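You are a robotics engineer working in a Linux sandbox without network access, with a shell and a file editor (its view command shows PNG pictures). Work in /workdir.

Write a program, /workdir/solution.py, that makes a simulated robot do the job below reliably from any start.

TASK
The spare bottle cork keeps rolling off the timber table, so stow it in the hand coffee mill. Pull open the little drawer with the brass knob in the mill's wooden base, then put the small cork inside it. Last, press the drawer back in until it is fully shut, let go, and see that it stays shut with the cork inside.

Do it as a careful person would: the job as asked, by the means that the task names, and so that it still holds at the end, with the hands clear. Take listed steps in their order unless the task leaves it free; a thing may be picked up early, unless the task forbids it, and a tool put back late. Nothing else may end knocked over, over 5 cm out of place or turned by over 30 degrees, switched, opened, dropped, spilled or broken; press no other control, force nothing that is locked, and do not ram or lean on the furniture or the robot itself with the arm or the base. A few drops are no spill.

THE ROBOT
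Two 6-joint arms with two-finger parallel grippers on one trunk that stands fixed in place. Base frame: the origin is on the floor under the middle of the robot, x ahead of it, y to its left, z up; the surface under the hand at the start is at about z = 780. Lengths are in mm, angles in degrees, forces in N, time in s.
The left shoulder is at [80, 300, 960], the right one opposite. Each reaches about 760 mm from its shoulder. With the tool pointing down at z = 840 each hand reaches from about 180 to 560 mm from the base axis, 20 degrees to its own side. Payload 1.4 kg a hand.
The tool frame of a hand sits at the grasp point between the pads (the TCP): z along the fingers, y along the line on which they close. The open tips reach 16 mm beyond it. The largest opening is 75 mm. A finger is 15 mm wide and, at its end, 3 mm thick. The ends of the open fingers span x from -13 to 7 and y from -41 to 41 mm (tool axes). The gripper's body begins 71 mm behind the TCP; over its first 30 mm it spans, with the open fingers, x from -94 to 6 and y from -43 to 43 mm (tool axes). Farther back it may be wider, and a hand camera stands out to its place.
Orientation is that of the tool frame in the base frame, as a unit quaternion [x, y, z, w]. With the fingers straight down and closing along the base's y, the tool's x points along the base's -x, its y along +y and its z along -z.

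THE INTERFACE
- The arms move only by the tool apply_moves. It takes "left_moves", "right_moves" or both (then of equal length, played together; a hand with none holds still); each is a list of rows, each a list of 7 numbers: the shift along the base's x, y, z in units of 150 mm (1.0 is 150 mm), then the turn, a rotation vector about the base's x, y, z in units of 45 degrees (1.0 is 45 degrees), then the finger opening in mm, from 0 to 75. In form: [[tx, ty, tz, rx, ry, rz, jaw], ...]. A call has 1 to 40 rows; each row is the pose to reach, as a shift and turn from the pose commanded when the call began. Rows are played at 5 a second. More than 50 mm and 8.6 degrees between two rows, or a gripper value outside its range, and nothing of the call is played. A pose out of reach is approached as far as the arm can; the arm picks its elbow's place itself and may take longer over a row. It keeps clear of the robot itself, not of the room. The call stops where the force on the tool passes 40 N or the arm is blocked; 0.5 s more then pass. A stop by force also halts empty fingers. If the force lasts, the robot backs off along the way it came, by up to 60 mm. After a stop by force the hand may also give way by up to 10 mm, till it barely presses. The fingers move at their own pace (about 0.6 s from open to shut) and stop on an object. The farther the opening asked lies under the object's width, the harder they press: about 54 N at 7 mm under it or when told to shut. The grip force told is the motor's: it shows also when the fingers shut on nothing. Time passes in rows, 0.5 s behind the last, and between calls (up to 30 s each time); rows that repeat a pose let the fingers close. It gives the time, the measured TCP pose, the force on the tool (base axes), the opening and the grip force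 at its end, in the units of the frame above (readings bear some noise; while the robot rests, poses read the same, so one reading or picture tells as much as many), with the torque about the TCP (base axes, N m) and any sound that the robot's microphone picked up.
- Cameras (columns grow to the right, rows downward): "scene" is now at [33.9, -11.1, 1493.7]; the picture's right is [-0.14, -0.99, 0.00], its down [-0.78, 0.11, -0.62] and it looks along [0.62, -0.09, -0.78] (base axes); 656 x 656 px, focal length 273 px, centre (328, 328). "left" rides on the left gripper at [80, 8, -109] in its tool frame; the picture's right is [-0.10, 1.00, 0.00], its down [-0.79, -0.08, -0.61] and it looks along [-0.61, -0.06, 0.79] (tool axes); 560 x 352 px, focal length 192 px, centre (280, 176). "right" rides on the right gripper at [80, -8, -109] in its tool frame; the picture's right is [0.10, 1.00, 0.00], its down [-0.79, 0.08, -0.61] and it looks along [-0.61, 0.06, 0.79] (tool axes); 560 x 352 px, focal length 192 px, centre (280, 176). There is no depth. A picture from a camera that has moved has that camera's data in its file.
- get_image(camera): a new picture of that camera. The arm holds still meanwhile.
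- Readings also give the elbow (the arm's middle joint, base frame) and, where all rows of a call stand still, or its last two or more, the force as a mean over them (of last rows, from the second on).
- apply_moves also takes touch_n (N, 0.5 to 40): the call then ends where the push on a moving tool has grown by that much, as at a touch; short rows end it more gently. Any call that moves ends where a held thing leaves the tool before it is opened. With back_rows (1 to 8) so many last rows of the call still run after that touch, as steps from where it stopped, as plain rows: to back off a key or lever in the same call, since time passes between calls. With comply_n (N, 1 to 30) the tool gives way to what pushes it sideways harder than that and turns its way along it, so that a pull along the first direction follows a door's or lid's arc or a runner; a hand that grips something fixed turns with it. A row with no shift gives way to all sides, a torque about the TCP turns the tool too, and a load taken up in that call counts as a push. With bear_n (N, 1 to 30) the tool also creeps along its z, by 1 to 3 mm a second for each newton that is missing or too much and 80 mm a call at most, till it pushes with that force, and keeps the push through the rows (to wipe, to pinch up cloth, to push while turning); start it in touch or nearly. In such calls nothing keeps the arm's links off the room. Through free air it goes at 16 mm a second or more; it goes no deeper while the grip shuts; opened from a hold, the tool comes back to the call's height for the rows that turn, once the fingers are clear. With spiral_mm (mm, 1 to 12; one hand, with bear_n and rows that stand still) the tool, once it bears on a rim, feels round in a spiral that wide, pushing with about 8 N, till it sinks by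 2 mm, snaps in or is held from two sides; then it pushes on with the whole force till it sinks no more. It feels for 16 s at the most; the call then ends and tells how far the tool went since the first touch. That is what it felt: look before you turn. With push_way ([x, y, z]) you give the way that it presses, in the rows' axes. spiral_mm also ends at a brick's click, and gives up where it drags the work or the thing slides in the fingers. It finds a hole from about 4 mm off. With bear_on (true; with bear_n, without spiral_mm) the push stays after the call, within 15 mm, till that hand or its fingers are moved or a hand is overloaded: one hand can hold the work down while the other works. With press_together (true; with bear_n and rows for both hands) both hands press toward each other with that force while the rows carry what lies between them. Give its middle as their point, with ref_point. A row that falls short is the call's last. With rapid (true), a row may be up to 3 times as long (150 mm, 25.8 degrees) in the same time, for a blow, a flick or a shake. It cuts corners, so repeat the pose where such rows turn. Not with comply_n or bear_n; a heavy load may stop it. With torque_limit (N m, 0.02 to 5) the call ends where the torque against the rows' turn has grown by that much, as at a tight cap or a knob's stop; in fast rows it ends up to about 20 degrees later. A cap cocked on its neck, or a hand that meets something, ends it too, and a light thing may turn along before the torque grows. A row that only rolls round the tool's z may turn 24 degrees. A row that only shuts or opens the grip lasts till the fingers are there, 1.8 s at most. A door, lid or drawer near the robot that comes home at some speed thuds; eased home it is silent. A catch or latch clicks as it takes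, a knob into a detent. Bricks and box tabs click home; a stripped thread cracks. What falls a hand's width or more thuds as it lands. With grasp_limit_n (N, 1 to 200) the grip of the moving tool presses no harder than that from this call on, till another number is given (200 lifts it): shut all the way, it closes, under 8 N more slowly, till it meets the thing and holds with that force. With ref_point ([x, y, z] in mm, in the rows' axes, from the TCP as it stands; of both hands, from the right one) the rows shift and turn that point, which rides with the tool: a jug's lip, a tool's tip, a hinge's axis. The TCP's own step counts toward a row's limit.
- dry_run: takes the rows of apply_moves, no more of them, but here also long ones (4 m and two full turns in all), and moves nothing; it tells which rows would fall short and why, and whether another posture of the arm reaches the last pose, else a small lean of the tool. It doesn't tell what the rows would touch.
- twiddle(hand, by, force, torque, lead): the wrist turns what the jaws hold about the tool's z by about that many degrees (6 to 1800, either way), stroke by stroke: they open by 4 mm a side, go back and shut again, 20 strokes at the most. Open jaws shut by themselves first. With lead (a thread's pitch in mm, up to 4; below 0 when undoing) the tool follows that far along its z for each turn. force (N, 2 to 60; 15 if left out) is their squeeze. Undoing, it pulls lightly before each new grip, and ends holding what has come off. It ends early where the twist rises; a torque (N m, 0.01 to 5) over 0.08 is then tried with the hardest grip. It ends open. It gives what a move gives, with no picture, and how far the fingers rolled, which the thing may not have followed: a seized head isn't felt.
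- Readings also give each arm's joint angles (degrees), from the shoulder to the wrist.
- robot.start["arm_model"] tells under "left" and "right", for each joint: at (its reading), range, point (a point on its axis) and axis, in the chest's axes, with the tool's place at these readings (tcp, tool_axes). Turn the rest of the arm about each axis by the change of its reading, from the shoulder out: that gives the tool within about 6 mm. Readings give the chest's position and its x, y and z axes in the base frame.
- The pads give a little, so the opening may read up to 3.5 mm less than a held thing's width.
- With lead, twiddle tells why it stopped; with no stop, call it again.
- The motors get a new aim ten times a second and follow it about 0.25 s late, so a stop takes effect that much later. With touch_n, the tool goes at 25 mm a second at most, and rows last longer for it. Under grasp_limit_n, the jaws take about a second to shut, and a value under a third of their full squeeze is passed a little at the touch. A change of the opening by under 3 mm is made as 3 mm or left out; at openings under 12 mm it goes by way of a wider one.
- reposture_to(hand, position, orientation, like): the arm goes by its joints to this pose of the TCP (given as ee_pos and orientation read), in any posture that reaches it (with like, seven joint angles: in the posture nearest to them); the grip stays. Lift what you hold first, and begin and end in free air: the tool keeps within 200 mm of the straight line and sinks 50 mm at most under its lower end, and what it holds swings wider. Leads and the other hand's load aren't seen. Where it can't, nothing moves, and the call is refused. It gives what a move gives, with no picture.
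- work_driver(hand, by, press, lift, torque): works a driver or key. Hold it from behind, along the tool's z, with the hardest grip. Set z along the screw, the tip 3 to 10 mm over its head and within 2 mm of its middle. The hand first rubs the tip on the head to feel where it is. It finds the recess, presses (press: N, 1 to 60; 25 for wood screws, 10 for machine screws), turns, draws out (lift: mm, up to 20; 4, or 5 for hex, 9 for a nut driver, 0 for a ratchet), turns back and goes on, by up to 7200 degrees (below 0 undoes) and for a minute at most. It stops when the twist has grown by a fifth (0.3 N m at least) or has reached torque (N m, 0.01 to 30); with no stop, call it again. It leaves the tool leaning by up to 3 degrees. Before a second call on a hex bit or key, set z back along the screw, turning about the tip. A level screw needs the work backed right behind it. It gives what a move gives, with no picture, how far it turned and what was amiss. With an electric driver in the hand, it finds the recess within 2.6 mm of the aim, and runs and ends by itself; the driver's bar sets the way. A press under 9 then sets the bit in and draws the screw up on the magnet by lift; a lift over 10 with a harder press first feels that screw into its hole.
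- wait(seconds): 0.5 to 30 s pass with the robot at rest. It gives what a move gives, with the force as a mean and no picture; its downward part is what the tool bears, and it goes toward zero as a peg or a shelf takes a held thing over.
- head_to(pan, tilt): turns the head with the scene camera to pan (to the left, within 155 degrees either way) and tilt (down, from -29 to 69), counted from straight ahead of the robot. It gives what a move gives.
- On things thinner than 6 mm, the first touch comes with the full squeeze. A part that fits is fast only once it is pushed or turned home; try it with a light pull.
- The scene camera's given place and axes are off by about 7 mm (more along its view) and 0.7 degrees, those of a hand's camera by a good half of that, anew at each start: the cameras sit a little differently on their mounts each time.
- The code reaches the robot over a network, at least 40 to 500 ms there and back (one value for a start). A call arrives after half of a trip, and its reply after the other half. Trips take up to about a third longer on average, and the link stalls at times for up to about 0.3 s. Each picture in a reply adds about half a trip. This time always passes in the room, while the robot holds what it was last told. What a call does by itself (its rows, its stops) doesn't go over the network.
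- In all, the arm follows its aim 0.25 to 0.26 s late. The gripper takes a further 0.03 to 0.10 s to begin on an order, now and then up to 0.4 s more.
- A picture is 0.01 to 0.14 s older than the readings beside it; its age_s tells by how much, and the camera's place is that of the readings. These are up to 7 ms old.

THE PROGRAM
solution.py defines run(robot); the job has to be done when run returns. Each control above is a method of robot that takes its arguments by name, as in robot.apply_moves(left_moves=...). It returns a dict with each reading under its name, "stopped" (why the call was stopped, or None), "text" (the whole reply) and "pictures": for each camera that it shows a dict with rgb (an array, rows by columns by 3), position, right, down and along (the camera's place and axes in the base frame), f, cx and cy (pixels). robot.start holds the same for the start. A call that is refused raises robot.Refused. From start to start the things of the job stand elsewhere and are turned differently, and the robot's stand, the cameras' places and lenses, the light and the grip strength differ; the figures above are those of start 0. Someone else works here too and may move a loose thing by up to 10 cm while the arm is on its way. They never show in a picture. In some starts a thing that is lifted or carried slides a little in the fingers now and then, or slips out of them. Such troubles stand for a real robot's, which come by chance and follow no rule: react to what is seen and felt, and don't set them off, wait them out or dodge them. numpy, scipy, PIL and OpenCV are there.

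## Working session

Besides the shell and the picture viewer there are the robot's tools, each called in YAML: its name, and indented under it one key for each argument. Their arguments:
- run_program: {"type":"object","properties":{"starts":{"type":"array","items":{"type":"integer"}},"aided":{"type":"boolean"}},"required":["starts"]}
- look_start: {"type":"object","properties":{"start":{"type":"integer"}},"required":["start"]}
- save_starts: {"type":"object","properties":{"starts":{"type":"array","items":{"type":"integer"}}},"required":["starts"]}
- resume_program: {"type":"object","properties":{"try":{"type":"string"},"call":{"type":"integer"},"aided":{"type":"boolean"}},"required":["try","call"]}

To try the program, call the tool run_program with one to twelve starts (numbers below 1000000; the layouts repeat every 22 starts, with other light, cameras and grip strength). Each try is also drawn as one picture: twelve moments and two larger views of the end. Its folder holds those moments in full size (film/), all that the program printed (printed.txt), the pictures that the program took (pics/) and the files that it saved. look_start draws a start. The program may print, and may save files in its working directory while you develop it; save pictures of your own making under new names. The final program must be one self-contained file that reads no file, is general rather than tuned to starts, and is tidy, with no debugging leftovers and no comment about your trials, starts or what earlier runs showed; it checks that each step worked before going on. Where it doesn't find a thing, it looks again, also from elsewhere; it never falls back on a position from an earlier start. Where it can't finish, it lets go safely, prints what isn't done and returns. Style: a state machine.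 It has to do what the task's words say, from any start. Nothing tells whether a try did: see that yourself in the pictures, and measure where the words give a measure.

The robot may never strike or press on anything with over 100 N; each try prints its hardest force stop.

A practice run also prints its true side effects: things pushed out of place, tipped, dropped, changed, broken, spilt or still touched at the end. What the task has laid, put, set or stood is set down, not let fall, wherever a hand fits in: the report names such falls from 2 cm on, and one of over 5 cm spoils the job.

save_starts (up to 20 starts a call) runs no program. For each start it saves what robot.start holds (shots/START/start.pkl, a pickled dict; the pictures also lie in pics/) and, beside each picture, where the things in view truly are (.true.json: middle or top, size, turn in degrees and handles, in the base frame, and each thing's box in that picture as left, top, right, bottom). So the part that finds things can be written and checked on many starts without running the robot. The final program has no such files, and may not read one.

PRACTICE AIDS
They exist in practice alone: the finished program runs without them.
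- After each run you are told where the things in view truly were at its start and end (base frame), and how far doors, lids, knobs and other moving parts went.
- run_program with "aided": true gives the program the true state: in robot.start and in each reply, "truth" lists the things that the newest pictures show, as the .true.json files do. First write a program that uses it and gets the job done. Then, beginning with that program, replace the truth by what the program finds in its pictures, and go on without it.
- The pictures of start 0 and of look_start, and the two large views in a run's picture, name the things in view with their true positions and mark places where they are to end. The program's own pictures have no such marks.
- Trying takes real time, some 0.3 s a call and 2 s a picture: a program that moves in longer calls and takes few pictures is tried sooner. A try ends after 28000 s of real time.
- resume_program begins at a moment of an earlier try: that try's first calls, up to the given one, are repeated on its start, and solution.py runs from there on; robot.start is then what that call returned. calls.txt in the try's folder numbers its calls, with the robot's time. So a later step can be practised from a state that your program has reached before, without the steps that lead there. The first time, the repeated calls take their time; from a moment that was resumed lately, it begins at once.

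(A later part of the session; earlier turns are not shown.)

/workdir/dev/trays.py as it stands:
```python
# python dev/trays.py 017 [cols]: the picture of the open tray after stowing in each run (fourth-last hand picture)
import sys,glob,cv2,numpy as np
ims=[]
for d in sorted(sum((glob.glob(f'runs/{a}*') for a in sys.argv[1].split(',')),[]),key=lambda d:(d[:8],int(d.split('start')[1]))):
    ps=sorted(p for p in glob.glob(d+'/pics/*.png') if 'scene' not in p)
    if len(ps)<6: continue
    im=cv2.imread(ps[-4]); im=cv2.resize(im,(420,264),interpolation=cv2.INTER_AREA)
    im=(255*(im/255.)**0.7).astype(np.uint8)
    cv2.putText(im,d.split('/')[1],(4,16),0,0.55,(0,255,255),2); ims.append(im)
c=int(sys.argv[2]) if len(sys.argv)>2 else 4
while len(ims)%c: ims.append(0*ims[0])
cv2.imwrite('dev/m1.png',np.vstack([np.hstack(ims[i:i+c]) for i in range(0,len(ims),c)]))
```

run_program:
  starts: [654458,758930,17444,106396,308870,440270,266899,70733,363462,467411,246275]

```text
start 654458: the simulator could not run this start; take another

start 758930: the program ran to its end; ended at 201 s after 85 calls; force stops 0; side effects: none; picture: runs/031_start758930/film.png
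truly, at the start (base frame, mm): coffee mill drawer middle [630.0, 170.0, 818.0], slid to 0.0 (shut 0.0, open 85.0); cork middle [528.0, -20.0, 795.0], turned -83.0 degrees; coffee mill drawer top [630.0, 192.0, 798.0], turned 0.0 degrees; juice jug middle [390.0, 178.0, 865.0], turned 90.0 degrees; enamel mug middle [526.0, -265.0, 820.0], turned -104.0 degrees; enamel mug middle [411.0, -122.0, 820.0], turned -126.0 degrees; coffee mill grind screw middle [630.0, 147.0, 896.0], turned to -0.0 degrees (shut 0.0, open 120.0); coffee mill crank middle [709.0, 200.0, 957.0], turned to -0.0 degrees (shut 0.0, open 360.0); orange half middle [708.0, -197.0, 804.0], turned 0.0 degrees; orange half middle [708.0, -121.0, 804.0], turned 0.0 degrees; enamel plate middle [730.0, -159.0, 789.0], turned 0.0 degrees; orange half middle [774.0, -159.0, 804.0], turned 0.0 degrees
truly, at the end (base frame, mm): coffee mill drawer middle [630.0, 170.0, 818.0], slid to 0.0 (shut 0.0, open 85.0); juice jug middle [390.0, 178.0, 865.0], turned 90.0 degrees; enamel mug middle [526.0, -265.0, 820.0], turned -104.0 degrees
truly, parts that move: coffee mill drawer slides from 0 (shut) to 85 (open) mm: 0 at the start, 0 to 85 on the way, 0 at the end; coffee mill grind screw turns from 0 (shut) to 120 (open) degrees: -0 at the start, -0 to -0 on the way, -0 at the end; coffee mill crank turns from 0 (shut) to 360 (open) degrees: -0 at the start, -0 to -0 on the way, -0 at the end; citrus press ram slides from 0 (shut) to 60 (open) mm: -0 at the start, -0 to -0 on the way, -0 at the end; citrus press lever turns from 0 (shut) to 100 (open) degrees: -0 at the start, -0 to -0 on the way, -0 at the end

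start 17444: the program ran to its end; ended at 221 s after 101 calls; force stops 0; side effects: none; picture: runs/031_start17444/film.png
truly, at the start (base frame, mm): coffee mill drawer middle [630.0, 220.0, 818.0], slid to 0.0 (shut 0.0, open 85.0); cork middle [553.0, 79.0, 795.0], turned 169.0 degrees; coffee mill drawer top [630.0, 242.0, 798.0], turned 0.0 degrees; juice jug middle [390.0, 228.0, 865.0], turned 90.0 degrees; enamel mug middle [526.0, -188.0, 820.0], turned -104.0 degrees; enamel mug middle [411.0, -45.0, 820.0], turned -126.0 degrees; coffee mill grind screw middle [630.0, 197.0, 896.0], turned to -0.0 degrees (shut 0.0, open 120.0); orange half middle [708.0, -120.0, 804.0], turned 0.0 degrees; coffee mill crank middle [709.0, 250.0, 957.0], turned to -0.0 degrees (shut 0.0, open 360.0); enamel plate middle [730.0, -82.0, 789.0], turned 0.0 degrees; orange half middle [708.0, -44.0, 804.0], turned 0.0 degrees; orange half middle [774.0, -82.0, 804.0], turned 0.0 degrees
truly, at the end (base frame, mm): coffee mill drawer middle [630.0, 220.0, 818.0], slid to -0.0 (shut 0.0, open 85.0); juice jug middle [390.0, 228.0, 865.0], turned 90.0 degrees
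truly, parts that move: coffee mill drawer slides from 0 (shut) to 85 (open) mm: 0 at the start, 0 to 85 on the way, -0 at the end; coffee mill grind screw turns from 0 (shut) to 120 (open) degrees: -0 at the start, -0 to -0 on the way, -0 at the end; coffee mill crank turns from 0 (shut) to 360 (open) degrees: -0 at the start, -0 to -0 on the way, -0 at the end; citrus press ram slides from 0 (shut) to 60 (open) mm: -0 at the start, -0 to -0 on the way, -0 at the end; citrus press lever turns from 0 (shut) to 100 (open) degrees: -0 at the start, -0 to -0 on the way, -0 at the end

start 106396: the program ran to its end; ended at 210 s after 90 calls; force stops 0; side effects: none; picture: runs/031_start106396/film.png
truly, at the start (base frame, mm): coffee mill drawer middle [630.0, 220.0, 818.0], slid to 0.0 (shut 0.0, open 85.0); cork middle [325.0, 114.0, 795.0], turned -75.0 degrees; coffee mill drawer top [630.0, 242.0, 798.0], turned 0.0 degrees; juice jug middle [390.0, 228.0, 865.0], turned 90.0 degrees; enamel mug middle [464.0, -126.0, 820.0], turned -104.0 degrees; coffee mill grind screw middle [630.0, 197.0, 896.0], turned to -0.0 degrees (shut 0.0, open 120.0); enamel mug middle [349.0, 17.0, 820.0], turned -126.0 degrees; orange half middle [646.0, -58.0, 804.0], turned 0.0 degrees; coffee mill crank middle [709.0, 250.0, 957.0], turned to -0.0 degrees (shut 0.0, open 360.0); enamel plate middle [668.0, -20.0, 789.0], turned 0.0 degrees; orange half middle [646.0, 18.0, 804.0], turned 0.0 degrees; orange half middle [712.0, -20.0, 804.0], turned 0.0 degrees
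truly, at the end (base frame, mm): coffee mill drawer middle [630.0, 220.0, 818.0], slid to 0.0 (shut 0.0, open 85.0); juice jug middle [390.0, 228.0, 865.0], turned 90.0 degrees
truly, parts that move: coffee mill drawer slides from 0 (shut) to 85 (open) mm: 0 at the start, 0 to 85 on the way, 0 at the end; coffee mill grind screw turns from 0 (shut) to 120 (open) degrees: -0 at the start, -0 to -0 on the way, -0 at the end; coffee mill crank turns from 0 (shut) to 360 (open) degrees: -0 at the start, -0 to -0 on the way, -0 at the end; citrus press ram slides from 0 (shut) to 60 (open) mm: -0 at the start, -0 to -0 on the way, -0 at the end; citrus press lever turns from 0 (shut) to 100 (open) degrees: -0 at the start, -0 to -0 on the way, -0 at the end

start 308870: the program ran to its end; ended at 264 s after 118 calls; force stops 0; side effects: none; picture: runs/031_start308870/film.png
truly, at the start (base frame, mm): coffee mill drawer middle [580.0, 170.0, 818.0], slid to 0.0 (shut 0.0, open 85.0); cork middle [549.0, -57.0, 795.0], turned -56.0 degrees; coffee mill drawer top [580.0, 192.0, 798.0], turned 0.0 degrees; enamel mug middle [476.0, -243.0, 820.0], turned -104.0 degrees; juice jug middle [339.0, 176.0, 865.0], turned 90.0 degrees; enamel mug middle [361.0, -100.0, 820.0], turned -126.0 degrees; coffee mill grind screw middle [580.0, 147.0, 896.0], turned to -0.0 degrees (shut 0.0, open 120.0); coffee mill crank middle [659.0, 200.0, 957.0], turned to -0.0 degrees (shut 0.0, open 360.0); orange half middle [658.0, -175.0, 804.0], turned 0.0 degrees; orange half middle [658.0, -99.0, 804.0], turned 0.0 degrees; enamel plate middle [680.0, -137.0, 789.0], turned 0.0 degrees; orange half middle [724.0, -137.0, 804.0], turned 0.0 degrees
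truly, at the end (base frame, mm): coffee mill drawer middle [580.0, 170.0, 818.0], slid to 0.0 (shut 0.0, open 85.0); enamel mug middle [476.0, -243.0, 820.0], turned -104.0 degrees; juice jug middle [339.0, 176.0, 865.0], turned 90.0 degrees
truly, parts that move: coffee mill drawer slides from 0 (shut) to 85 (open) mm: 0 at the start, 0 to 85 on the way, 0 at the end; coffee mill grind screw turns from 0 (shut) to 120 (open) degrees: -0 at the start, -0 to -0 on the way, -0 at the end; coffee mill crank turns from 0 (shut) to 360 (open) degrees: -0 at the start, -0 to -0 on the way, -0 at the end; citrus press ram slides from 0 (shut) to 60 (open) mm: -0 at the start, -0 to -0 on the way, -0 at the end; citrus press lever turns from 0 (shut) to 100 (open) degrees: -0 at the start, -0 to -0 on the way, -0 at the end

start 440270: the program ran to its end; ended at 231 s after 105 calls; force stops 0; side effects: none; picture: runs/031_start440270/film.png
truly, at the start (base frame, mm): coffee mill drawer middle [630.0, 220.0, 818.0], slid to 0.0 (shut 0.0, open 85.0); cork middle [604.0, -144.0, 795.0], turned 22.0 degrees; coffee mill drawer top [630.0, 242.0, 798.0], turned 0.0 degrees; enamel mug middle [526.0, -296.0, 820.0], turned -104.0 degrees; juice jug middle [390.0, 228.0, 865.0], turned 90.0 degrees; enamel mug middle [411.0, -153.0, 820.0], turned -126.0 degrees; coffee mill grind screw middle [630.0, 197.0, 896.0], turned to -0.0 degrees (shut 0.0, open 120.0); orange half middle [708.0, -228.0, 804.0], turned 0.0 degrees; orange half middle [708.0, -152.0, 804.0], turned 0.0 degrees; enamel plate middle [730.0, -190.0, 789.0], turned 0.0 degrees; coffee mill crank middle [709.0, 250.0, 957.0], turned to -0.0 degrees (shut 0.0, open 360.0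); orange half middle [774.0, -190.0, 804.0], turned 0.0 degrees
truly, at the end (base frame, mm): coffee mill drawer middle [630.0, 220.0, 818.0], slid to 0.0 (shut 0.0, open 85.0); juice jug middle [390.0, 228.0, 865.0], turned 90.0 degrees; enamel mug middle [526.0, -296.0, 820.0], turned -104.0 degrees
truly, parts that move: coffee mill drawer slides from 0 (shut) to 85 (open) mm: 0 at the start, 0 to 85 on the way, 0 at the end; coffee mill grind screw turns from 0 (shut) to 120 (open) degrees: -0 at the start, -0 to -0 on the way, -0 at the end; coffee mill crank turns from 0 (shut) to 360 (open) degrees: -0 at the start, -0 to -0 on the way, -0 at the end; citrus press ram slides from 0 (shut) to 60 (open) mm: -0 at the start, -0 to -0 on the way, -0 at the end; citrus press lever turns from 0 (shut) to 100 (open) degrees: -0 at the start, -0 to -0 on the way, -0 at the end

start 266899: the program ran to its end; ended at 228 s after 105 calls; force stops 0; side effects: none; picture: runs/031_start266899/film.png
truly, at the start (base frame, mm): coffee mill drawer middle [630.0, 220.0, 818.0], slid to 0.0 (shut 0.0, open 85.0); cork middle [531.0, 62.0, 795.0], turned -16.0 degrees; coffee mill drawer top [630.0, 242.0, 798.0], turned 0.0 degrees; enamel mug middle [526.0, -297.0, 820.0], turned -104.0 degrees; enamel mug middle [411.0, -154.0, 820.0], turned -126.0 degrees; juice jug middle [390.0, 228.0, 865.0], turned 90.0 degrees; orange half middle [708.0, -229.0, 804.0], turned 0.0 degrees; coffee mill grind screw middle [630.0, 197.0, 896.0], turned to -0.0 degrees (shut 0.0, open 120.0); orange half middle [708.0, -153.0, 804.0], turned 0.0 degrees; enamel plate middle [730.0, -191.0, 789.0], turned 0.0 degrees; coffee mill crank middle [709.0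, 250.0, 957.0], turned to -0.0 degrees (shut 0.0, open 360.0); orange half middle [774.0, -191.0, 804.0], turned 0.0 degrees
truly, at the end (base frame, mm): coffee mill drawer middle [630.0, 220.0, 818.0], slid to 0.0 (shut 0.0, open 85.0); juice jug middle [390.0, 228.0, 865.0], turned 90.0 degrees; enamel mug middle [526.0, -297.0, 820.0], turned -104.0 degrees
truly, parts that move: coffee mill drawer slides from 0 (shut) to 85 (open) mm: 0 at the start, 0 to 85 on the way, 0 at the end; coffee mill grind screw turns from 0 (shut) to 120 (open) degrees: -0 at the start, -0 to -0 on the way, -0 at the end; coffee mill crank turns from 0 (shut) to 360 (open) degrees: -0 at the start, -0 to -0 on the way, -0 at the end; citrus press ram slides from 0 (shut) to 60 (open) mm: -0 at the start, -0 to -0 on the way, -0 at the end

start 70733: the program ran to its end; ended at 228 s after 104 calls; force stops 0; side effects: none; picture: runs/031_start70733/film.png
truly, at the start (base frame, mm): coffee mill drawer middle [630.0, 220.0, 818.0], slid to 0.0 (shut 0.0, open 85.0); cork middle [587.0, -15.0, 795.0], turned 154.0 degrees; coffee mill drawer top [630.0, 242.0, 798.0], turned 0.0 degrees; juice jug middle [390.0, 228.0, 865.0], turned 90.0 degrees; enamel mug middle [526.0, -161.0, 820.0], turned -104.0 degrees; enamel mug middle [411.0, -18.0, 820.0], turned -126.0 degrees; coffee mill grind screw middle [630.0, 197.0, 896.0], turned to -0.0 degrees (shut 0.0, open 120.0); coffee mill crank middle [709.0, 250.0, 957.0], turned to -0.0 degrees (shut 0.0, open 360.0); orange half middle [708.0, -93.0, 804.0], turned 0.0 degrees; enamel plate middle [730.0, -55.0, 789.0], turned 0.0 degrees; orange half middle [708.0, -17.0, 804.0], turned 0.0 degrees
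truly, at the end (base frame, mm): coffee mill drawer middle [630.0, 220.0, 818.0], slid to -0.0 (shut 0.0, open 85.0); juice jug middle [390.0, 228.0, 865.0], turned 90.0 degrees
truly, parts that move: coffee mill drawer slides from 0 (shut) to 85 (open) mm: 0 at the start, 0 to 83.9 on the way, -0 at the end; coffee mill grind screw turns from 0 (shut) to 120 (open) degrees: -0 at the start, -0 to -0 on the way, -0 at the end; coffee mill crank turns from 0 (shut) to 360 (open) degrees: -0 at the start, -0 to -0 on the way, -0 at the end; citrus press ram slides from 0 (shut) to 60 (open) mm: -0 at the start, -0 to -0 on the way, -0 at the end; citrus press lever turns from 0 (shut) to 100 (open) degrees: -0 at the start, -0 to -0 on the way, -0 at the end

start 363462: the program ran to its end; ended at 223 s after 93 calls; force stops 0; side effects: none; picture: runs/031_start363462/film.png
truly, at the start (base frame, mm): coffee mill drawer middle [630.0, 120.0, 818.0], slid to 0.0 (shut 0.0, open 85.0); cork middle [471.0, 43.0, 795.0], turned -64.0 degrees; enamel mug middle [451.0, -226.0, 820.0], turned -104.0 degrees; juice jug middle [390.0, 128.0, 865.0], turned 90.0 degrees; enamel mug middle [336.0, -83.0, 820.0], turned -126.0 degrees; orange half middle [633.0, -158.0, 804.0], turned 0.0 degrees; coffee mill grind screw middle [630.0, 97.0, 896.0], turned to -0.0 degrees (shut 0.0, open 120.0); enamel plate middle [655.0, -120.0, 789.0], turned 0.0 degrees; orange half middle [633.0, -82.0, 804.0], turned 0.0 degrees; coffee mill crank middle [709.0, 150.0, 957.0], turned to -0.0 degrees (shut 0.0, open 360.0); orange half middle [699.0, -120.0, 804.0], turned 0.0 degrees
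truly, at the end (base frame, mm): coffee mill drawer middle [630.0, 120.0, 818.0], slid to -0.0 (shut 0.0, open 85.0); enamel mug middle [451.0, -226.0, 820.0], turned -104.0 degrees
truly, parts that move: coffee mill drawer slides from 0 (shut) to 85 (open) mm: 0 at the start, 0 to 85 on the way, -0 at the end; coffee mill grind screw turns from 0 (shut) to 120 (open) degrees: -0 at the start, -0 to -0 on the way, -0 at the end; coffee mill crank turns from 0 (shut) to 360 (open) degrees: -0 at the start, -0 to -0 on the way, -0 at the end; citrus press ram slides from 0 (shut) to 60 (open) mm: -0 at the start, -0 to -0 on the way, -0 at the end

start 467411: the program ran to its end; ended at 190 s after 91 calls; force stops 0; side effects: none; picture: runs/031_start467411/film.png
truly, at the start (base frame, mm): coffee mill drawer middle [630.0, 270.0, 818.0], slid to 0.0 (shut 0.0, open 85.0); cork middle [469.0, 131.0, 795.0], turned -136.0 degrees; enamel mug middle [526.0, -232.0, 820.0], turned -104.0 degrees; enamel mug middle [411.0, -89.0, 820.0], turned -126.0 degrees; juice jug middle [390.0, 278.0, 865.0], turned 90.0 degrees; orange half middle [708.0, -164.0, 804.0], turned 0.0 degrees; orange half middle [708.0, -88.0, 804.0], turned 0.0 degrees; enamel plate middle [730.0, -126.0, 789.0], turned 0.0 degrees; orange half middle [774.0, -126.0, 804.0], turned 0.0 degrees
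truly, at the end (base frame, mm): coffee mill drawer middle [630.0, 270.0, 818.0], slid to 0.0 (shut 0.0, open 85.0); juice jug middle [390.0, 278.0, 865.0], turned 90.0 degrees
truly, parts that move: coffee mill drawer slides from 0 (shut) to 85 (open) mm: 0 at the start, 0 to 83.8 on the way, 0 at the end; coffee mill grind screw turns from 0 (shut) to 120 (open) degrees: -0 at the start, -0 to -0 on the way, -0 at the end; coffee mill crank turns from 0 (shut) to 360 (open) degrees: -0 at the start, -0 to -0 on the way, -0 at the end; citrus press ram slides from 0 (shut) to 60 (open) mm: -0 at the start, -0 to -0 on the way, -0 at the end; citrus press lever turns from 0 (shut) to 100 (open) degrees: -0 at the start, -0 to -0 on the way, -0 at the end

start 246275: the program ran to its end; ended at 177 s after 85 calls; force stops 0; side effects: none; picture: runs/031_start246275/film.png
truly, at the start (base frame, mm): coffee mill drawer middle [630.0, 220.0, 818.0], slid to 0.0 (shut 0.0, open 85.0); cork middle [516.0, 137.0, 795.0], turned 3.0 degrees; coffee mill drawer top [630.0, 242.0, 798.0], turned 0.0 degrees; juice jug middle [390.0, 228.0, 865.0], turned 90.0 degrees; enamel mug middle [526.0, -191.0, 820.0], turned -104.0 degrees; enamel mug middle [411.0, -48.0, 820.0], turned -126.0 degrees; coffee mill grind screw middle [630.0, 197.0, 896.0], turned to -0.0 degrees (shut 0.0, open 120.0); orange half middle [708.0, -123.0, 804.0], turned 0.0 degrees; coffee mill crank middle [709.0, 250.0, 957.0], turned to -0.0 degrees (shut 0.0, open 360.0); enamel plate middle [730.0, -85.0, 789.0], turned 0.0 degrees; orange half middle [708.0, -47.0, 804.0], turned 0.0 degrees; orange half middle [774.0, -85.0, 804.0], turned 0.0 degrees
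truly, at the end (base frame, mm): coffee mill drawer middle [630.0, 220.0, 818.0], slid to 0.0 (shut 0.0, open 85.0); juice jug middle [390.0, 228.0, 865.0], turned 90.0 degrees
truly, parts that move: coffee mill drawer slides from 0 (shut) to 85 (open) mm: 0 at the start, 0 to 85 on the way, 0 at the end; coffee mill grind screw turns from 0 (shut) to 120 (open) degrees: -0 at the start, -0 to -0 on the way, -0 at the end; coffee mill crank turns from 0 (shut) to 360 (open) degrees: -0 at the start, -0 to -0 on the way, -0 at the end; citrus press ram slides from 0 (shut) to 60 (open) mm: -0 at the start, -0 to -0 on the way, -0 at the end; citrus press lever turns from 0 (shut) to 100 (open) degrees: -0 at the start, -0 to -0 on the way, -0 at the end
```

run_program:
  starts: [681930,36973,915904,669425,366594,427625,987049,941703,528552,926572,46887]

```text
start 681930: the program ran to its end; ended at 204 s after 86 calls; force stops 0; side effects: none; picture: runs/032_start681930/film.png
truly, at the start (base frame, mm): coffee mill drawer middle [630.0, 170.0, 818.0], slid to 0.0 (shut 0.0, open 85.0); cork middle [528.0, -20.0, 795.0], turned -83.0 degrees; coffee mill drawer top [630.0, 192.0, 798.0], turned 0.0 degrees; enamel mug middle [526.0, -265.0, 820.0], turned -104.0 degrees; juice jug middle [390.0, 178.0, 865.0], turned 90.0 degrees; enamel mug middle [411.0, -122.0, 820.0], turned -126.0 degrees; coffee mill grind screw middle [630.0, 147.0, 896.0], turned to -0.0 degrees (shut 0.0, open 120.0); coffee mill crank middle [709.0, 200.0, 957.0], turned to -0.0 degrees (shut 0.0, open 360.0); orange half middle [708.0, -197.0, 804.0], turned 0.0 degrees; orange half middle [708.0, -121.0, 804.0], turned 0.0 degrees; enamel plate middle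 [730.0, -159.0, 789.0], turned 0.0 degrees; orange half middle [774.0, -159.0, 804.0], turned 0.0 degrees
truly, at the end (base frame, mm): coffee mill drawer middle [630.0, 170.0, 818.0], slid to 0.0 (shut 0.0, open 85.0); juice jug middle [390.0, 178.0, 865.0], turned 90.0 degrees; enamel mug middle [526.0, -265.0, 820.0], turned -104.0 degrees
truly, parts that move: coffee mill drawer slides from 0 (shut) to 85 (open) mm: 0 at the start, 0 to 85 on the way, 0 at the end; coffee mill grind screw turns from 0 (shut) to 120 (open) degrees: -0 at the start, -0 to -0 on the way, -0 at the end; coffee mill crank turns from 0 (shut) to 360 (open) degrees: -0 at the start, -0 to -0 on the way, -0 at the end; citrus press ram slides from 0 (shut) to 60 (open) mm: -0 at the start, -0 to -0 on the way, -0 at the end; citrus press lever turns from 0 (shut) to 100 (open) degrees: -0 at the start, -0 to -0 on the way, -0 at the end

start 36973: the program ran to its end; ended at 187 s after 87 calls; force stops 0; side effects: none; picture: runs/032_start36973/film.png
truly, at the start (base frame, mm): coffee mill drawer middle [630.0, 220.0, 818.0], slid to 0.0 (shut 0.0, open 85.0); cork middle [418.0, -53.0, 795.0], turned 108.0 degrees; coffee mill drawer top [630.0, 242.0, 798.0], turned 0.0 degrees; enamel mug middle [526.0, -295.0, 820.0], turned -104.0 degrees; juice jug middle [390.0, 228.0, 865.0], turned 90.0 degrees; enamel mug middle [411.0, -152.0, 820.0], turned -126.0 degrees; coffee mill grind screw middle [630.0, 197.0, 896.0], turned to -0.0 degrees (shut 0.0, open 120.0); orange half middle [708.0, -227.0, 804.0], turned 0.0 degrees; orange half middle [708.0, -151.0, 804.0], turned 0.0 degrees; enamel plate middle [730.0, -189.0, 789.0], turned 0.0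 degrees; coffee mill crank middle [709.0, 250.0, 957.0], turned to -0.0 degrees (shut 0.0, open 360.0); orange half middle [774.0, -189.0, 804.0], turned 0.0 degrees
truly, at the end (base frame, mm): coffee mill drawer middle [630.0, 220.0, 818.0], slid to -0.0 (shut 0.0, open 85.0); juice jug middle [390.0, 228.0, 865.0], turned 90.0 degrees; enamel mug middle [526.0, -295.0, 820.0], turned -104.0 degrees
truly, parts that move: coffee mill drawer slides from 0 (shut) to 85 (open) mm: 0 at the start, 0 to 83.5 on the way, -0 at the end; coffee mill grind screw turns from 0 (shut) to 120 (open) degrees: -0 at the start, -0 to -0 on the way, -0 at the end; coffee mill crank turns from 0 (shut) to 360 (open) degrees: -0 at the start, -0 to -0 on the way, -0 at the end; citrus press ram slides from 0 (shut) to 60 (open) mm: -0 at the start, -0 to -0 on the way, -0 at the end; citrus press lever turns from 0 (shut) to 100 (open) degrees: -0 at the start, -0 to -0 on the way, -0 at the end

start 915904: the program ran to its end; ended at 210 s after 89 calls; force stops 0; side effects: none; picture: runs/032_start915904/film.png
truly, at the start (base frame, mm): coffee mill drawer middle [630.0, 120.0, 818.0], slid to 0.0 (shut 0.0, open 85.0); cork middle [471.0, 43.0, 795.0], turned -64.0 degrees; enamel mug middle [451.0, -226.0, 820.0], turned -104.0 degrees; juice jug middle [390.0, 128.0, 865.0], turned 90.0 degrees; enamel mug middle [336.0, -83.0, 820.0], turned -126.0 degrees; orange half middle [633.0, -158.0, 804.0], turned 0.0 degrees; coffee mill grind screw middle [630.0, 97.0, 896.0], turned to -0.0 degrees (shut 0.0, open 120.0); enamel plate middle [655.0, -120.0, 789.0], turned 0.0 degrees; orange half middle [633.0, -82.0, 804.0], turned 0.0 degrees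; coffee mill crank middle [709.0, 150.0, 957.0], turned to -0.0 degrees (shut 0.0, open 360.0); orange half middle [699.0, -120.0, 804.0], turned 0.0 degrees
truly, at the end (base frame, mm): coffee mill drawer middle [630.0, 120.0, 818.0], slid to 0.0 (shut 0.0, open 85.0); enamel mug middle [451.0, -226.0, 820.0], turned -104.0 degrees
truly, parts that move: coffee mill drawer slides from 0 (shut) to 85 (open) mm: 0 at the start, 0 to 84.7 on the way, 0 at the end; coffee mill grind screw turns from 0 (shut) to 120 (open) degrees: -0 at the start, -0 to -0 on the way, -0 at the end; coffee mill crank turns from 0 (shut) to 360 (open) degrees: -0 at the start, -0 to -0 on the way, -0 at the end; citrus press ram slides from 0 (shut) to 60 (open) mm: -0 at the start, -0 to -0 on the way, -0 at the end

start 669425: the program ran to its end; ended at 190 s after 86 calls; force stops 0; side effects: none; picture: runs/032_start669425/film.png
truly, at the start (base frame, mm): coffee mill drawer middle [630.0, 120.0, 818.0], slid to 0.0 (shut 0.0, open 85.0); cork middle [510.0, -73.0, 795.0], turned 131.0 degrees; coffee mill drawer top [630.0, 142.0, 798.0], turned 0.0 degrees; enamel mug middle [411.0, -252.0, 820.0], turned -126.0 degrees; juice jug middle [390.0, 128.0, 865.0], turned 90.0 degrees; enamel mug middle [526.0, -395.0, 820.0], turned -104.0 degrees; coffee mill grind screw middle [630.0, 97.0, 896.0], turned to -0.0 degrees (shut 0.0, open 120.0); orange half middle [708.0, -327.0, 804.0], turned 0.0 degrees; orange half middle [708.0, -251.0, 804.0], turned 0.0 degrees; enamel plate middle [730.0, -289.0, 789.0], turned 0.0 degrees; coffee mill crank middle [709.0, 150.0, 957.0], turned to -0.0 degrees (shut 0.0, open 360.0); orange half middle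 [774.0, -289.0, 804.0], turned 0.0 degrees
truly, at the end (base frame, mm): coffee mill drawer middle [630.0, 120.0, 818.0], slid to -0.0 (shut 0.0, open 85.0); cork middle [650.0, 159.0, 813.0], turned 89.0 degrees; enamel mug middle [526.0, -395.0, 820.0], turned -104.0 degrees; enamel mug middle [411.0, -252.0, 820.0], turned -126.0 degrees
truly, parts that move: coffee mill drawer slides from 0 (shut) to 85 (open) mm: 0 at the start, 0 to 85 on the way, -0 at the end; coffee mill grind screw turns from 0 (shut) to 120 (open) degrees: -0 at the start, -0 to -0 on the way, -0 at the end; coffee mill crank turns from 0 (shut) to 360 (open) degrees: -0 at the start, -0 to -0 on the way, -0 at the end; citrus press ram slides from 0 (shut) to 60 (open) mm: -0 at the start, -0 to -0 on the way, -0 at the end; citrus press lever turns from 0 (shut) to 100 (open) degrees: -0 at the start, -0 to -0 on the way, -0 at the end

start 366594: the program ran to its end; ended at 177 s after 89 calls; force stops 0; side effects: none; picture: runs/032_start366594/film.png
truly, at the start (base frame, mm): coffee mill drawer middle [630.0, 220.0, 818.0], slid to 0.0 (shut 0.0, open 85.0); cork middle [587.0, -70.0, 795.0], turned -152.0 degrees; coffee mill drawer top [630.0, 242.0, 798.0], turned 0.0 degrees; enamel mug middle [526.0, -252.0, 820.0], turned -104.0 degrees; juice jug middle [390.0, 228.0, 865.0], turned 90.0 degrees; enamel mug middle [411.0, -109.0, 820.0], turned -126.0 degrees; coffee mill grind screw middle [630.0, 197.0, 896.0], turned to -0.0 degrees (shut 0.0, open 120.0); orange half middle [708.0, -184.0, 804.0], turned 0.0 degrees; orange half middle [708.0, -108.0, 804.0], turned 0.0 degrees; coffee mill crank middle [709.0, 250.0, 957.0], turned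 to -0.0 degrees (shut 0.0, open 360.0); enamel plate middle [730.0, -146.0, 789.0], turned 0.0 degrees; orange half middle [774.0, -146.0, 804.0], turned 0.0 degrees
truly, at the end (base frame, mm): coffee mill drawer middle [630.0, 220.0, 818.0], slid to 0.0 (shut 0.0, open 85.0); juice jug middle [390.0, 228.0, 865.0], turned 90.0 degrees
truly, parts that move: coffee mill drawer slides from 0 (shut) to 85 (open) mm: 0 at the start, 0 to 83.6 on the way, 0 at the end; coffee mill grind screw turns from 0 (shut) to 120 (open) degrees: -0 at the start, -0 to -0 on the way, -0 at the end; coffee mill crank turns from 0 (shut) to 360 (open) degrees: -0 at the start, -0 to -0 on the way, -0 at the end; citrus press ram slides from 0 (shut) to 60 (open) mm: -0 at the start, -0 to -0 on the way, -0 at the end; citrus press lever turns from 0 (shut) to 100 (open) degrees: -0 at the start, -0 to -0 on the way, -0 at the end

start 427625: the program ran to its end; ended at 276 s after 107 calls; force stops 0; side effects: none; picture: runs/032_start427625/film.png
truly, at the start (base frame, mm): coffee mill drawer middle [630.0, 220.0, 818.0], slid to 0.0 (shut 0.0, open 85.0); cork middle [515.0, -74.0, 795.0], turned 163.0 degrees; enamel mug middle [526.0, -261.0, 820.0], turned -104.0 degrees; juice jug middle [390.0, 228.0, 865.0], turned 90.0 degrees; enamel mug middle [411.0, -118.0, 820.0], turned -126.0 degrees; coffee mill grind screw middle [630.0, 197.0, 896.0], turned to -0.0 degrees (shut 0.0, open 120.0); orange half middle [708.0, -193.0, 804.0], turned 0.0 degrees; orange half middle [708.0, -117.0, 804.0], turned 0.0 degrees; coffee mill crank middle [709.0, 250.0, 957.0], turned to -0.0 degrees (shut 0.0, open 360.0); enamel plate middle [730.0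, -155.0, 789.0], turned 0.0 degrees; orange half middle [774.0, -155.0, 804.0], turned 0.0 degrees
truly, at the end (base frame, mm): coffee mill drawer middle [630.0, 220.0, 818.0], slid to 0.0 (shut 0.0, open 85.0); juice jug middle [390.0, 228.0, 865.0], turned 90.0 degrees
truly, parts that move: coffee mill drawer slides from 0 (shut) to 85 (open) mm: 0 at the start, 0 to 85 on the way, 0 at the end; coffee mill grind screw turns from 0 (shut) to 120 (open) degrees: -0 at the start, -0 to -0 on the way, -0 at the end; coffee mill crank turns from 0 (shut) to 360 (open) degrees: -0 at the start, -0 to -0 on the way, -0 at the end; citrus press ram slides from 0 (shut) to 60 (open) mm: -0 at the start, -0 to -0 on the way, -0 at the end; citrus press lever turns from 0 (shut) to 100 (open) degrees: -0 at the start, -0 to -0 on the way, -0 at the end

start 987049: the program ran to its end; ended at 237 s after 103 calls; force stops 0; side effects: none; picture: runs/032_start987049/film.png
truly, at the start (base frame, mm): coffee mill drawer middle [580.0, 270.0, 818.0], slid to 0.0 (shut 0.0, open 85.0); cork middle [530.0, 97.0, 795.0], turned -77.0 degrees; juice jug middle [340.0, 278.0, 865.0], turned 90.0 degrees; enamel mug middle [476.0, -235.0, 820.0], turned -104.0 degrees; coffee mill grind screw middle [580.0, 247.0, 896.0], turned to -0.0 degrees (shut 0.0, open 120.0); enamel mug middle [361.0, -92.0, 820.0], turned -126.0 degrees; coffee mill crank middle [659.0, 300.0, 957.0], turned to -0.0 degrees (shut 0.0, open 360.0); orange half middle [658.0, -167.0, 804.0], turned 0.0 degrees; orange half middle [658.0, -91.0, 804.0], turned 0.0 degrees; enamel plate middle [680.0, -129.0, 789.0], turned 0.0 degrees; orange half middle [724.0, -129.0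, 804.0], turned 0.0 degrees
truly, at the end (base frame, mm): coffee mill drawer middle [580.0, 270.0, 818.0], slid to 0.0 (shut 0.0, open 85.0); juice jug middle [340.0, 278.0, 865.0], turned 90.0 degrees; enamel mug middle [476.0, -235.0, 820.0], turned -104.0 degrees
truly, parts that move: coffee mill drawer slides from 0 (shut) to 85 (open) mm: 0 at the start, 0 to 85 on the way, 0 at the end; coffee mill grind screw turns from 0 (shut) to 120 (open) degrees: -0 at the start, -0 to -0 on the way, -0 at the end; coffee mill crank turns from 0 (shut) to 360 (open) degrees: -0 at the start, -0 to -0 on the way, -0 at the end; citrus press ram slides from 0 (shut) to 60 (open) mm: -0 at the start, -0 to -0 on the way, -0 at the end; citrus press lever turns from 0 (shut) to 100 (open) degrees: -0 at the start, -0 to -0 on the way, -0 at the end

start 941703: the program ran to its end; ended at 257 s after 114 calls; force stops 0; side effects: none; picture: runs/032_start941703/film.png
truly, at the start (base frame, mm): coffee mill drawer middle [630.0, 220.0, 818.0], slid to 0.0 (shut 0.0, open 85.0); cork middle [588.0, -137.0, 795.0], turned 2.0 degrees; enamel mug middle [526.0, -239.0, 820.0], turned -104.0 degrees; juice jug middle [390.0, 228.0, 865.0], turned 90.0 degrees; enamel mug middle [411.0, -96.0, 820.0], turned -126.0 degrees; coffee mill grind screw middle [630.0, 197.0, 896.0], turned to -0.0 degrees (shut 0.0, open 120.0); orange half middle [708.0, -171.0, 804.0], turned 0.0 degrees; coffee mill crank middle [709.0, 250.0, 957.0], turned to -0.0 degrees (shut 0.0, open 360.0); orange half middle [708.0, -95.0, 804.0], turned 0.0 degrees; enamel plate middle [730.0, -133.0, 789.0], turned 0.0 degrees; orange half middle [774.0, -133.0, 804.0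], turned 0.0 degrees
truly, at the end (base frame, mm): coffee mill drawer middle [630.0, 220.0, 818.0], slid to 0.0 (shut 0.0, open 85.0); juice jug middle [390.0, 228.0, 865.0], turned 90.0 degrees; enamel mug middle [526.0, -239.0, 820.0], turned -104.0 degrees
truly, parts that move: coffee mill drawer slides from 0 (shut) to 85 (open) mm: 0 at the start, 0 to 85 on the way, 0 at the end; coffee mill grind screw turns from 0 (shut) to 120 (open) degrees: -0 at the start, -0 to -0 on the way, -0 at the end; coffee mill crank turns from 0 (shut) to 360 (open) degrees: -0 at the start, -0 to -0 on the way, -0 at the end; citrus press ram slides from 0 (shut) to 60 (open) mm: -0 at the start, -0 to -0 on the way, -0 at the end; citrus press lever turns from 0 (shut) to 100 (open) degrees: -0 at the start, -0 to -0 on the way, -0 at the end

start 528552: the program ran to its end; ended at 180 s after 88 calls; force stops 0; side effects: none; picture: runs/032_start528552/film.png
truly, at the start (base frame, mm): coffee mill drawer middle [580.0, 220.0, 818.0], slid to 0.0 (shut 0.0, open 85.0); cork middle [439.0, 74.0, 795.0], turned -66.0 degrees; juice jug middle [340.0, 227.0, 865.0], turned 90.0 degrees; enamel mug middle [476.0, -287.0, 820.0], turned -104.0 degrees; enamel mug middle [361.0, -144.0, 820.0], turned -126.0 degrees; coffee mill grind screw middle [580.0, 197.0, 896.0], turned to -0.0 degrees (shut 0.0, open 120.0); coffee mill crank middle [659.0, 250.0, 957.0], turned to -0.0 degrees (shut 0.0, open 360.0); orange half middle [658.0, -219.0, 804.0], turned 0.0 degrees; orange half middle [658.0, -143.0, 804.0], turned 0.0 degrees; enamel plate middle [680.0, -181.0, 789.0], turned 0.0 degrees; orange half middle [724.0, -181.0, 804.0], turned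 0.0 degrees
truly, at the end (base frame, mm): coffee mill drawer middle [580.0, 220.0, 818.0], slid to 0.0 (shut 0.0, open 85.0); juice jug middle [340.0, 227.0, 865.0], turned 90.0 degrees; enamel mug middle [476.0, -287.0, 820.0], turned -104.0 degrees
truly, parts that move: coffee mill drawer slides from 0 (shut) to 85 (open) mm: 0 at the start, 0 to 85 on the way, 0 at the end; coffee mill grind screw turns from 0 (shut) to 120 (open) degrees: -0 at the start, -0 to -0 on the way, -0 at the end; coffee mill crank turns from 0 (shut) to 360 (open) degrees: -0 at the start, -0 to -0 on the way, -0 at the end; citrus press ram slides from 0 (shut) to 60 (open) mm: -0 at the start, -0 to -0 on the way, -0 at the end; citrus press lever turns from 0 (shut) to 100 (open) degrees: -0 at the start, -0 to -0 on the way, -0 at the end

start 926572: the program ran to its end; ended at 254 s after 102 calls; force stops 0; side effects: none; picture: runs/032_start926572/film.png
truly, at the start (base frame, mm): coffee mill drawer middle [630.0, 220.0, 818.0], slid to 0.0 (shut 0.0, open 85.0); cork middle [553.0, 79.0, 795.0], turned 169.0 degrees; coffee mill drawer top [630.0, 242.0, 798.0], turned 0.0 degrees; juice jug middle [390.0, 228.0, 865.0], turned 90.0 degrees; enamel mug middle [526.0, -188.0, 820.0], turned -104.0 degrees; enamel mug middle [411.0, -45.0, 820.0], turned -126.0 degrees; coffee mill grind screw middle [630.0, 197.0, 896.0], turned to -0.0 degrees (shut 0.0, open 120.0); orange half middle [708.0, -120.0, 804.0], turned 0.0 degrees; coffee mill crank middle [709.0, 250.0, 957.0], turned to -0.0 degrees (shut 0.0, open 360.0); enamel plate middle [730.0, -82.0, 789.0], turned 0.0 degrees; orange half middle [708.0, -44.0, 804.0], turned 0.0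 degrees; orange half middle [774.0, -82.0, 804.0], turned 0.0 degrees
truly, at the end (base frame, mm): coffee mill drawer middle [630.0, 220.0, 818.0], slid to 0.0 (shut 0.0, open 85.0); juice jug middle [390.0, 228.0, 865.0], turned 90.0 degrees
truly, parts that move: coffee mill drawer slides from 0 (shut) to 85 (open) mm: 0 at the start, 0 to 83.9 on the way, 0 at the end; coffee mill grind screw turns from 0 (shut) to 120 (open) degrees: -0 at the start, -0 to -0 on the way, -0 at the end; coffee mill crank turns from 0 (shut) to 360 (open) degrees: -0 at the start, -0 to -0 on the way, -0 at the end; citrus press ram slides from 0 (shut) to 60 (open) mm: -0 at the start, -0 to -0 on the way, -0 at the end; citrus press lever turns from 0 (shut) to 100 (open) degrees: -0 at the start, -0 to -0 on the way, -0 at the end

start 46887: the program ran to its end; ended at 197 s after 92 calls; force stops 0; side effects: none; picture: runs/032_start46887/film.png
truly, at the start (base frame, mm): coffee mill drawer middle [630.0, 220.0, 818.0], slid to 0.0 (shut 0.0, open 85.0); cork middle [513.0, 111.0, 795.0], turned -95.0 degrees; coffee mill drawer top [630.0, 242.0, 798.0], turned 0.0 degrees; juice jug middle [390.0, 228.0, 865.0], turned 90.0 degrees; enamel mug middle [454.0, -126.0, 820.0], turned -104.0 degrees; coffee mill grind screw middle [630.0, 197.0, 896.0], turned to -0.0 degrees (shut 0.0, open 120.0); enamel mug middle [339.0, 17.0, 820.0], turned -126.0 degrees; orange half middle [636.0, -58.0, 804.0], turned 0.0 degrees; coffee mill crank middle [709.0, 250.0, 957.0], turned to -0.0 degrees (shut 0.0, open 360.0); enamel plate middle [658.0, -20.0, 789.0], turned 0.0 degrees; orange half middle [636.0, 18.0, 804.0], turned 0.0 degrees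; orange half middle [702.0, -20.0, 804.0], turned 0.0 degrees
truly, at the end (base frame, mm): coffee mill drawer middle [630.0, 220.0, 818.0], slid to -0.0 (shut 0.0, open 85.0); juice jug middle [390.0, 228.0, 865.0], turned 90.0 degrees
truly, parts that move: coffee mill drawer slides from 0 (shut) to 85 (open) mm: 0 at the start, 0 to 84.8 on the way, -0 at the end; coffee mill grind screw turns from 0 (shut) to 120 (open) degrees: -0 at the start, -0 to -0 on the way, -0 at the end; coffee mill crank turns from 0 (shut) to 360 (open) degrees: -0 at the start, -0 to -0 on the way, -0 at the end; citrus press ram slides from 0 (shut) to 60 (open) mm: -0 at the start, -0 to -0 on the way, -0 at the end
```

```bash
cd /workdir && grep . runs/031*/printed.txt runs/032*/printed.txt; ls -d runs/031*; python dev/trays.py 031 4; cp dev/m1.png dev/trays31.png; python dev/trays.py 032 4; cp dev/m1.png dev/trays32.png
```

```text
runs/031_start106396
runs/031_start17444
runs/031_start246275
runs/031_start266899
runs/031_start308870
runs/031_start363462
runs/031_start440270
runs/031_start467411
runs/031_start70733
runs/031_start758930
```

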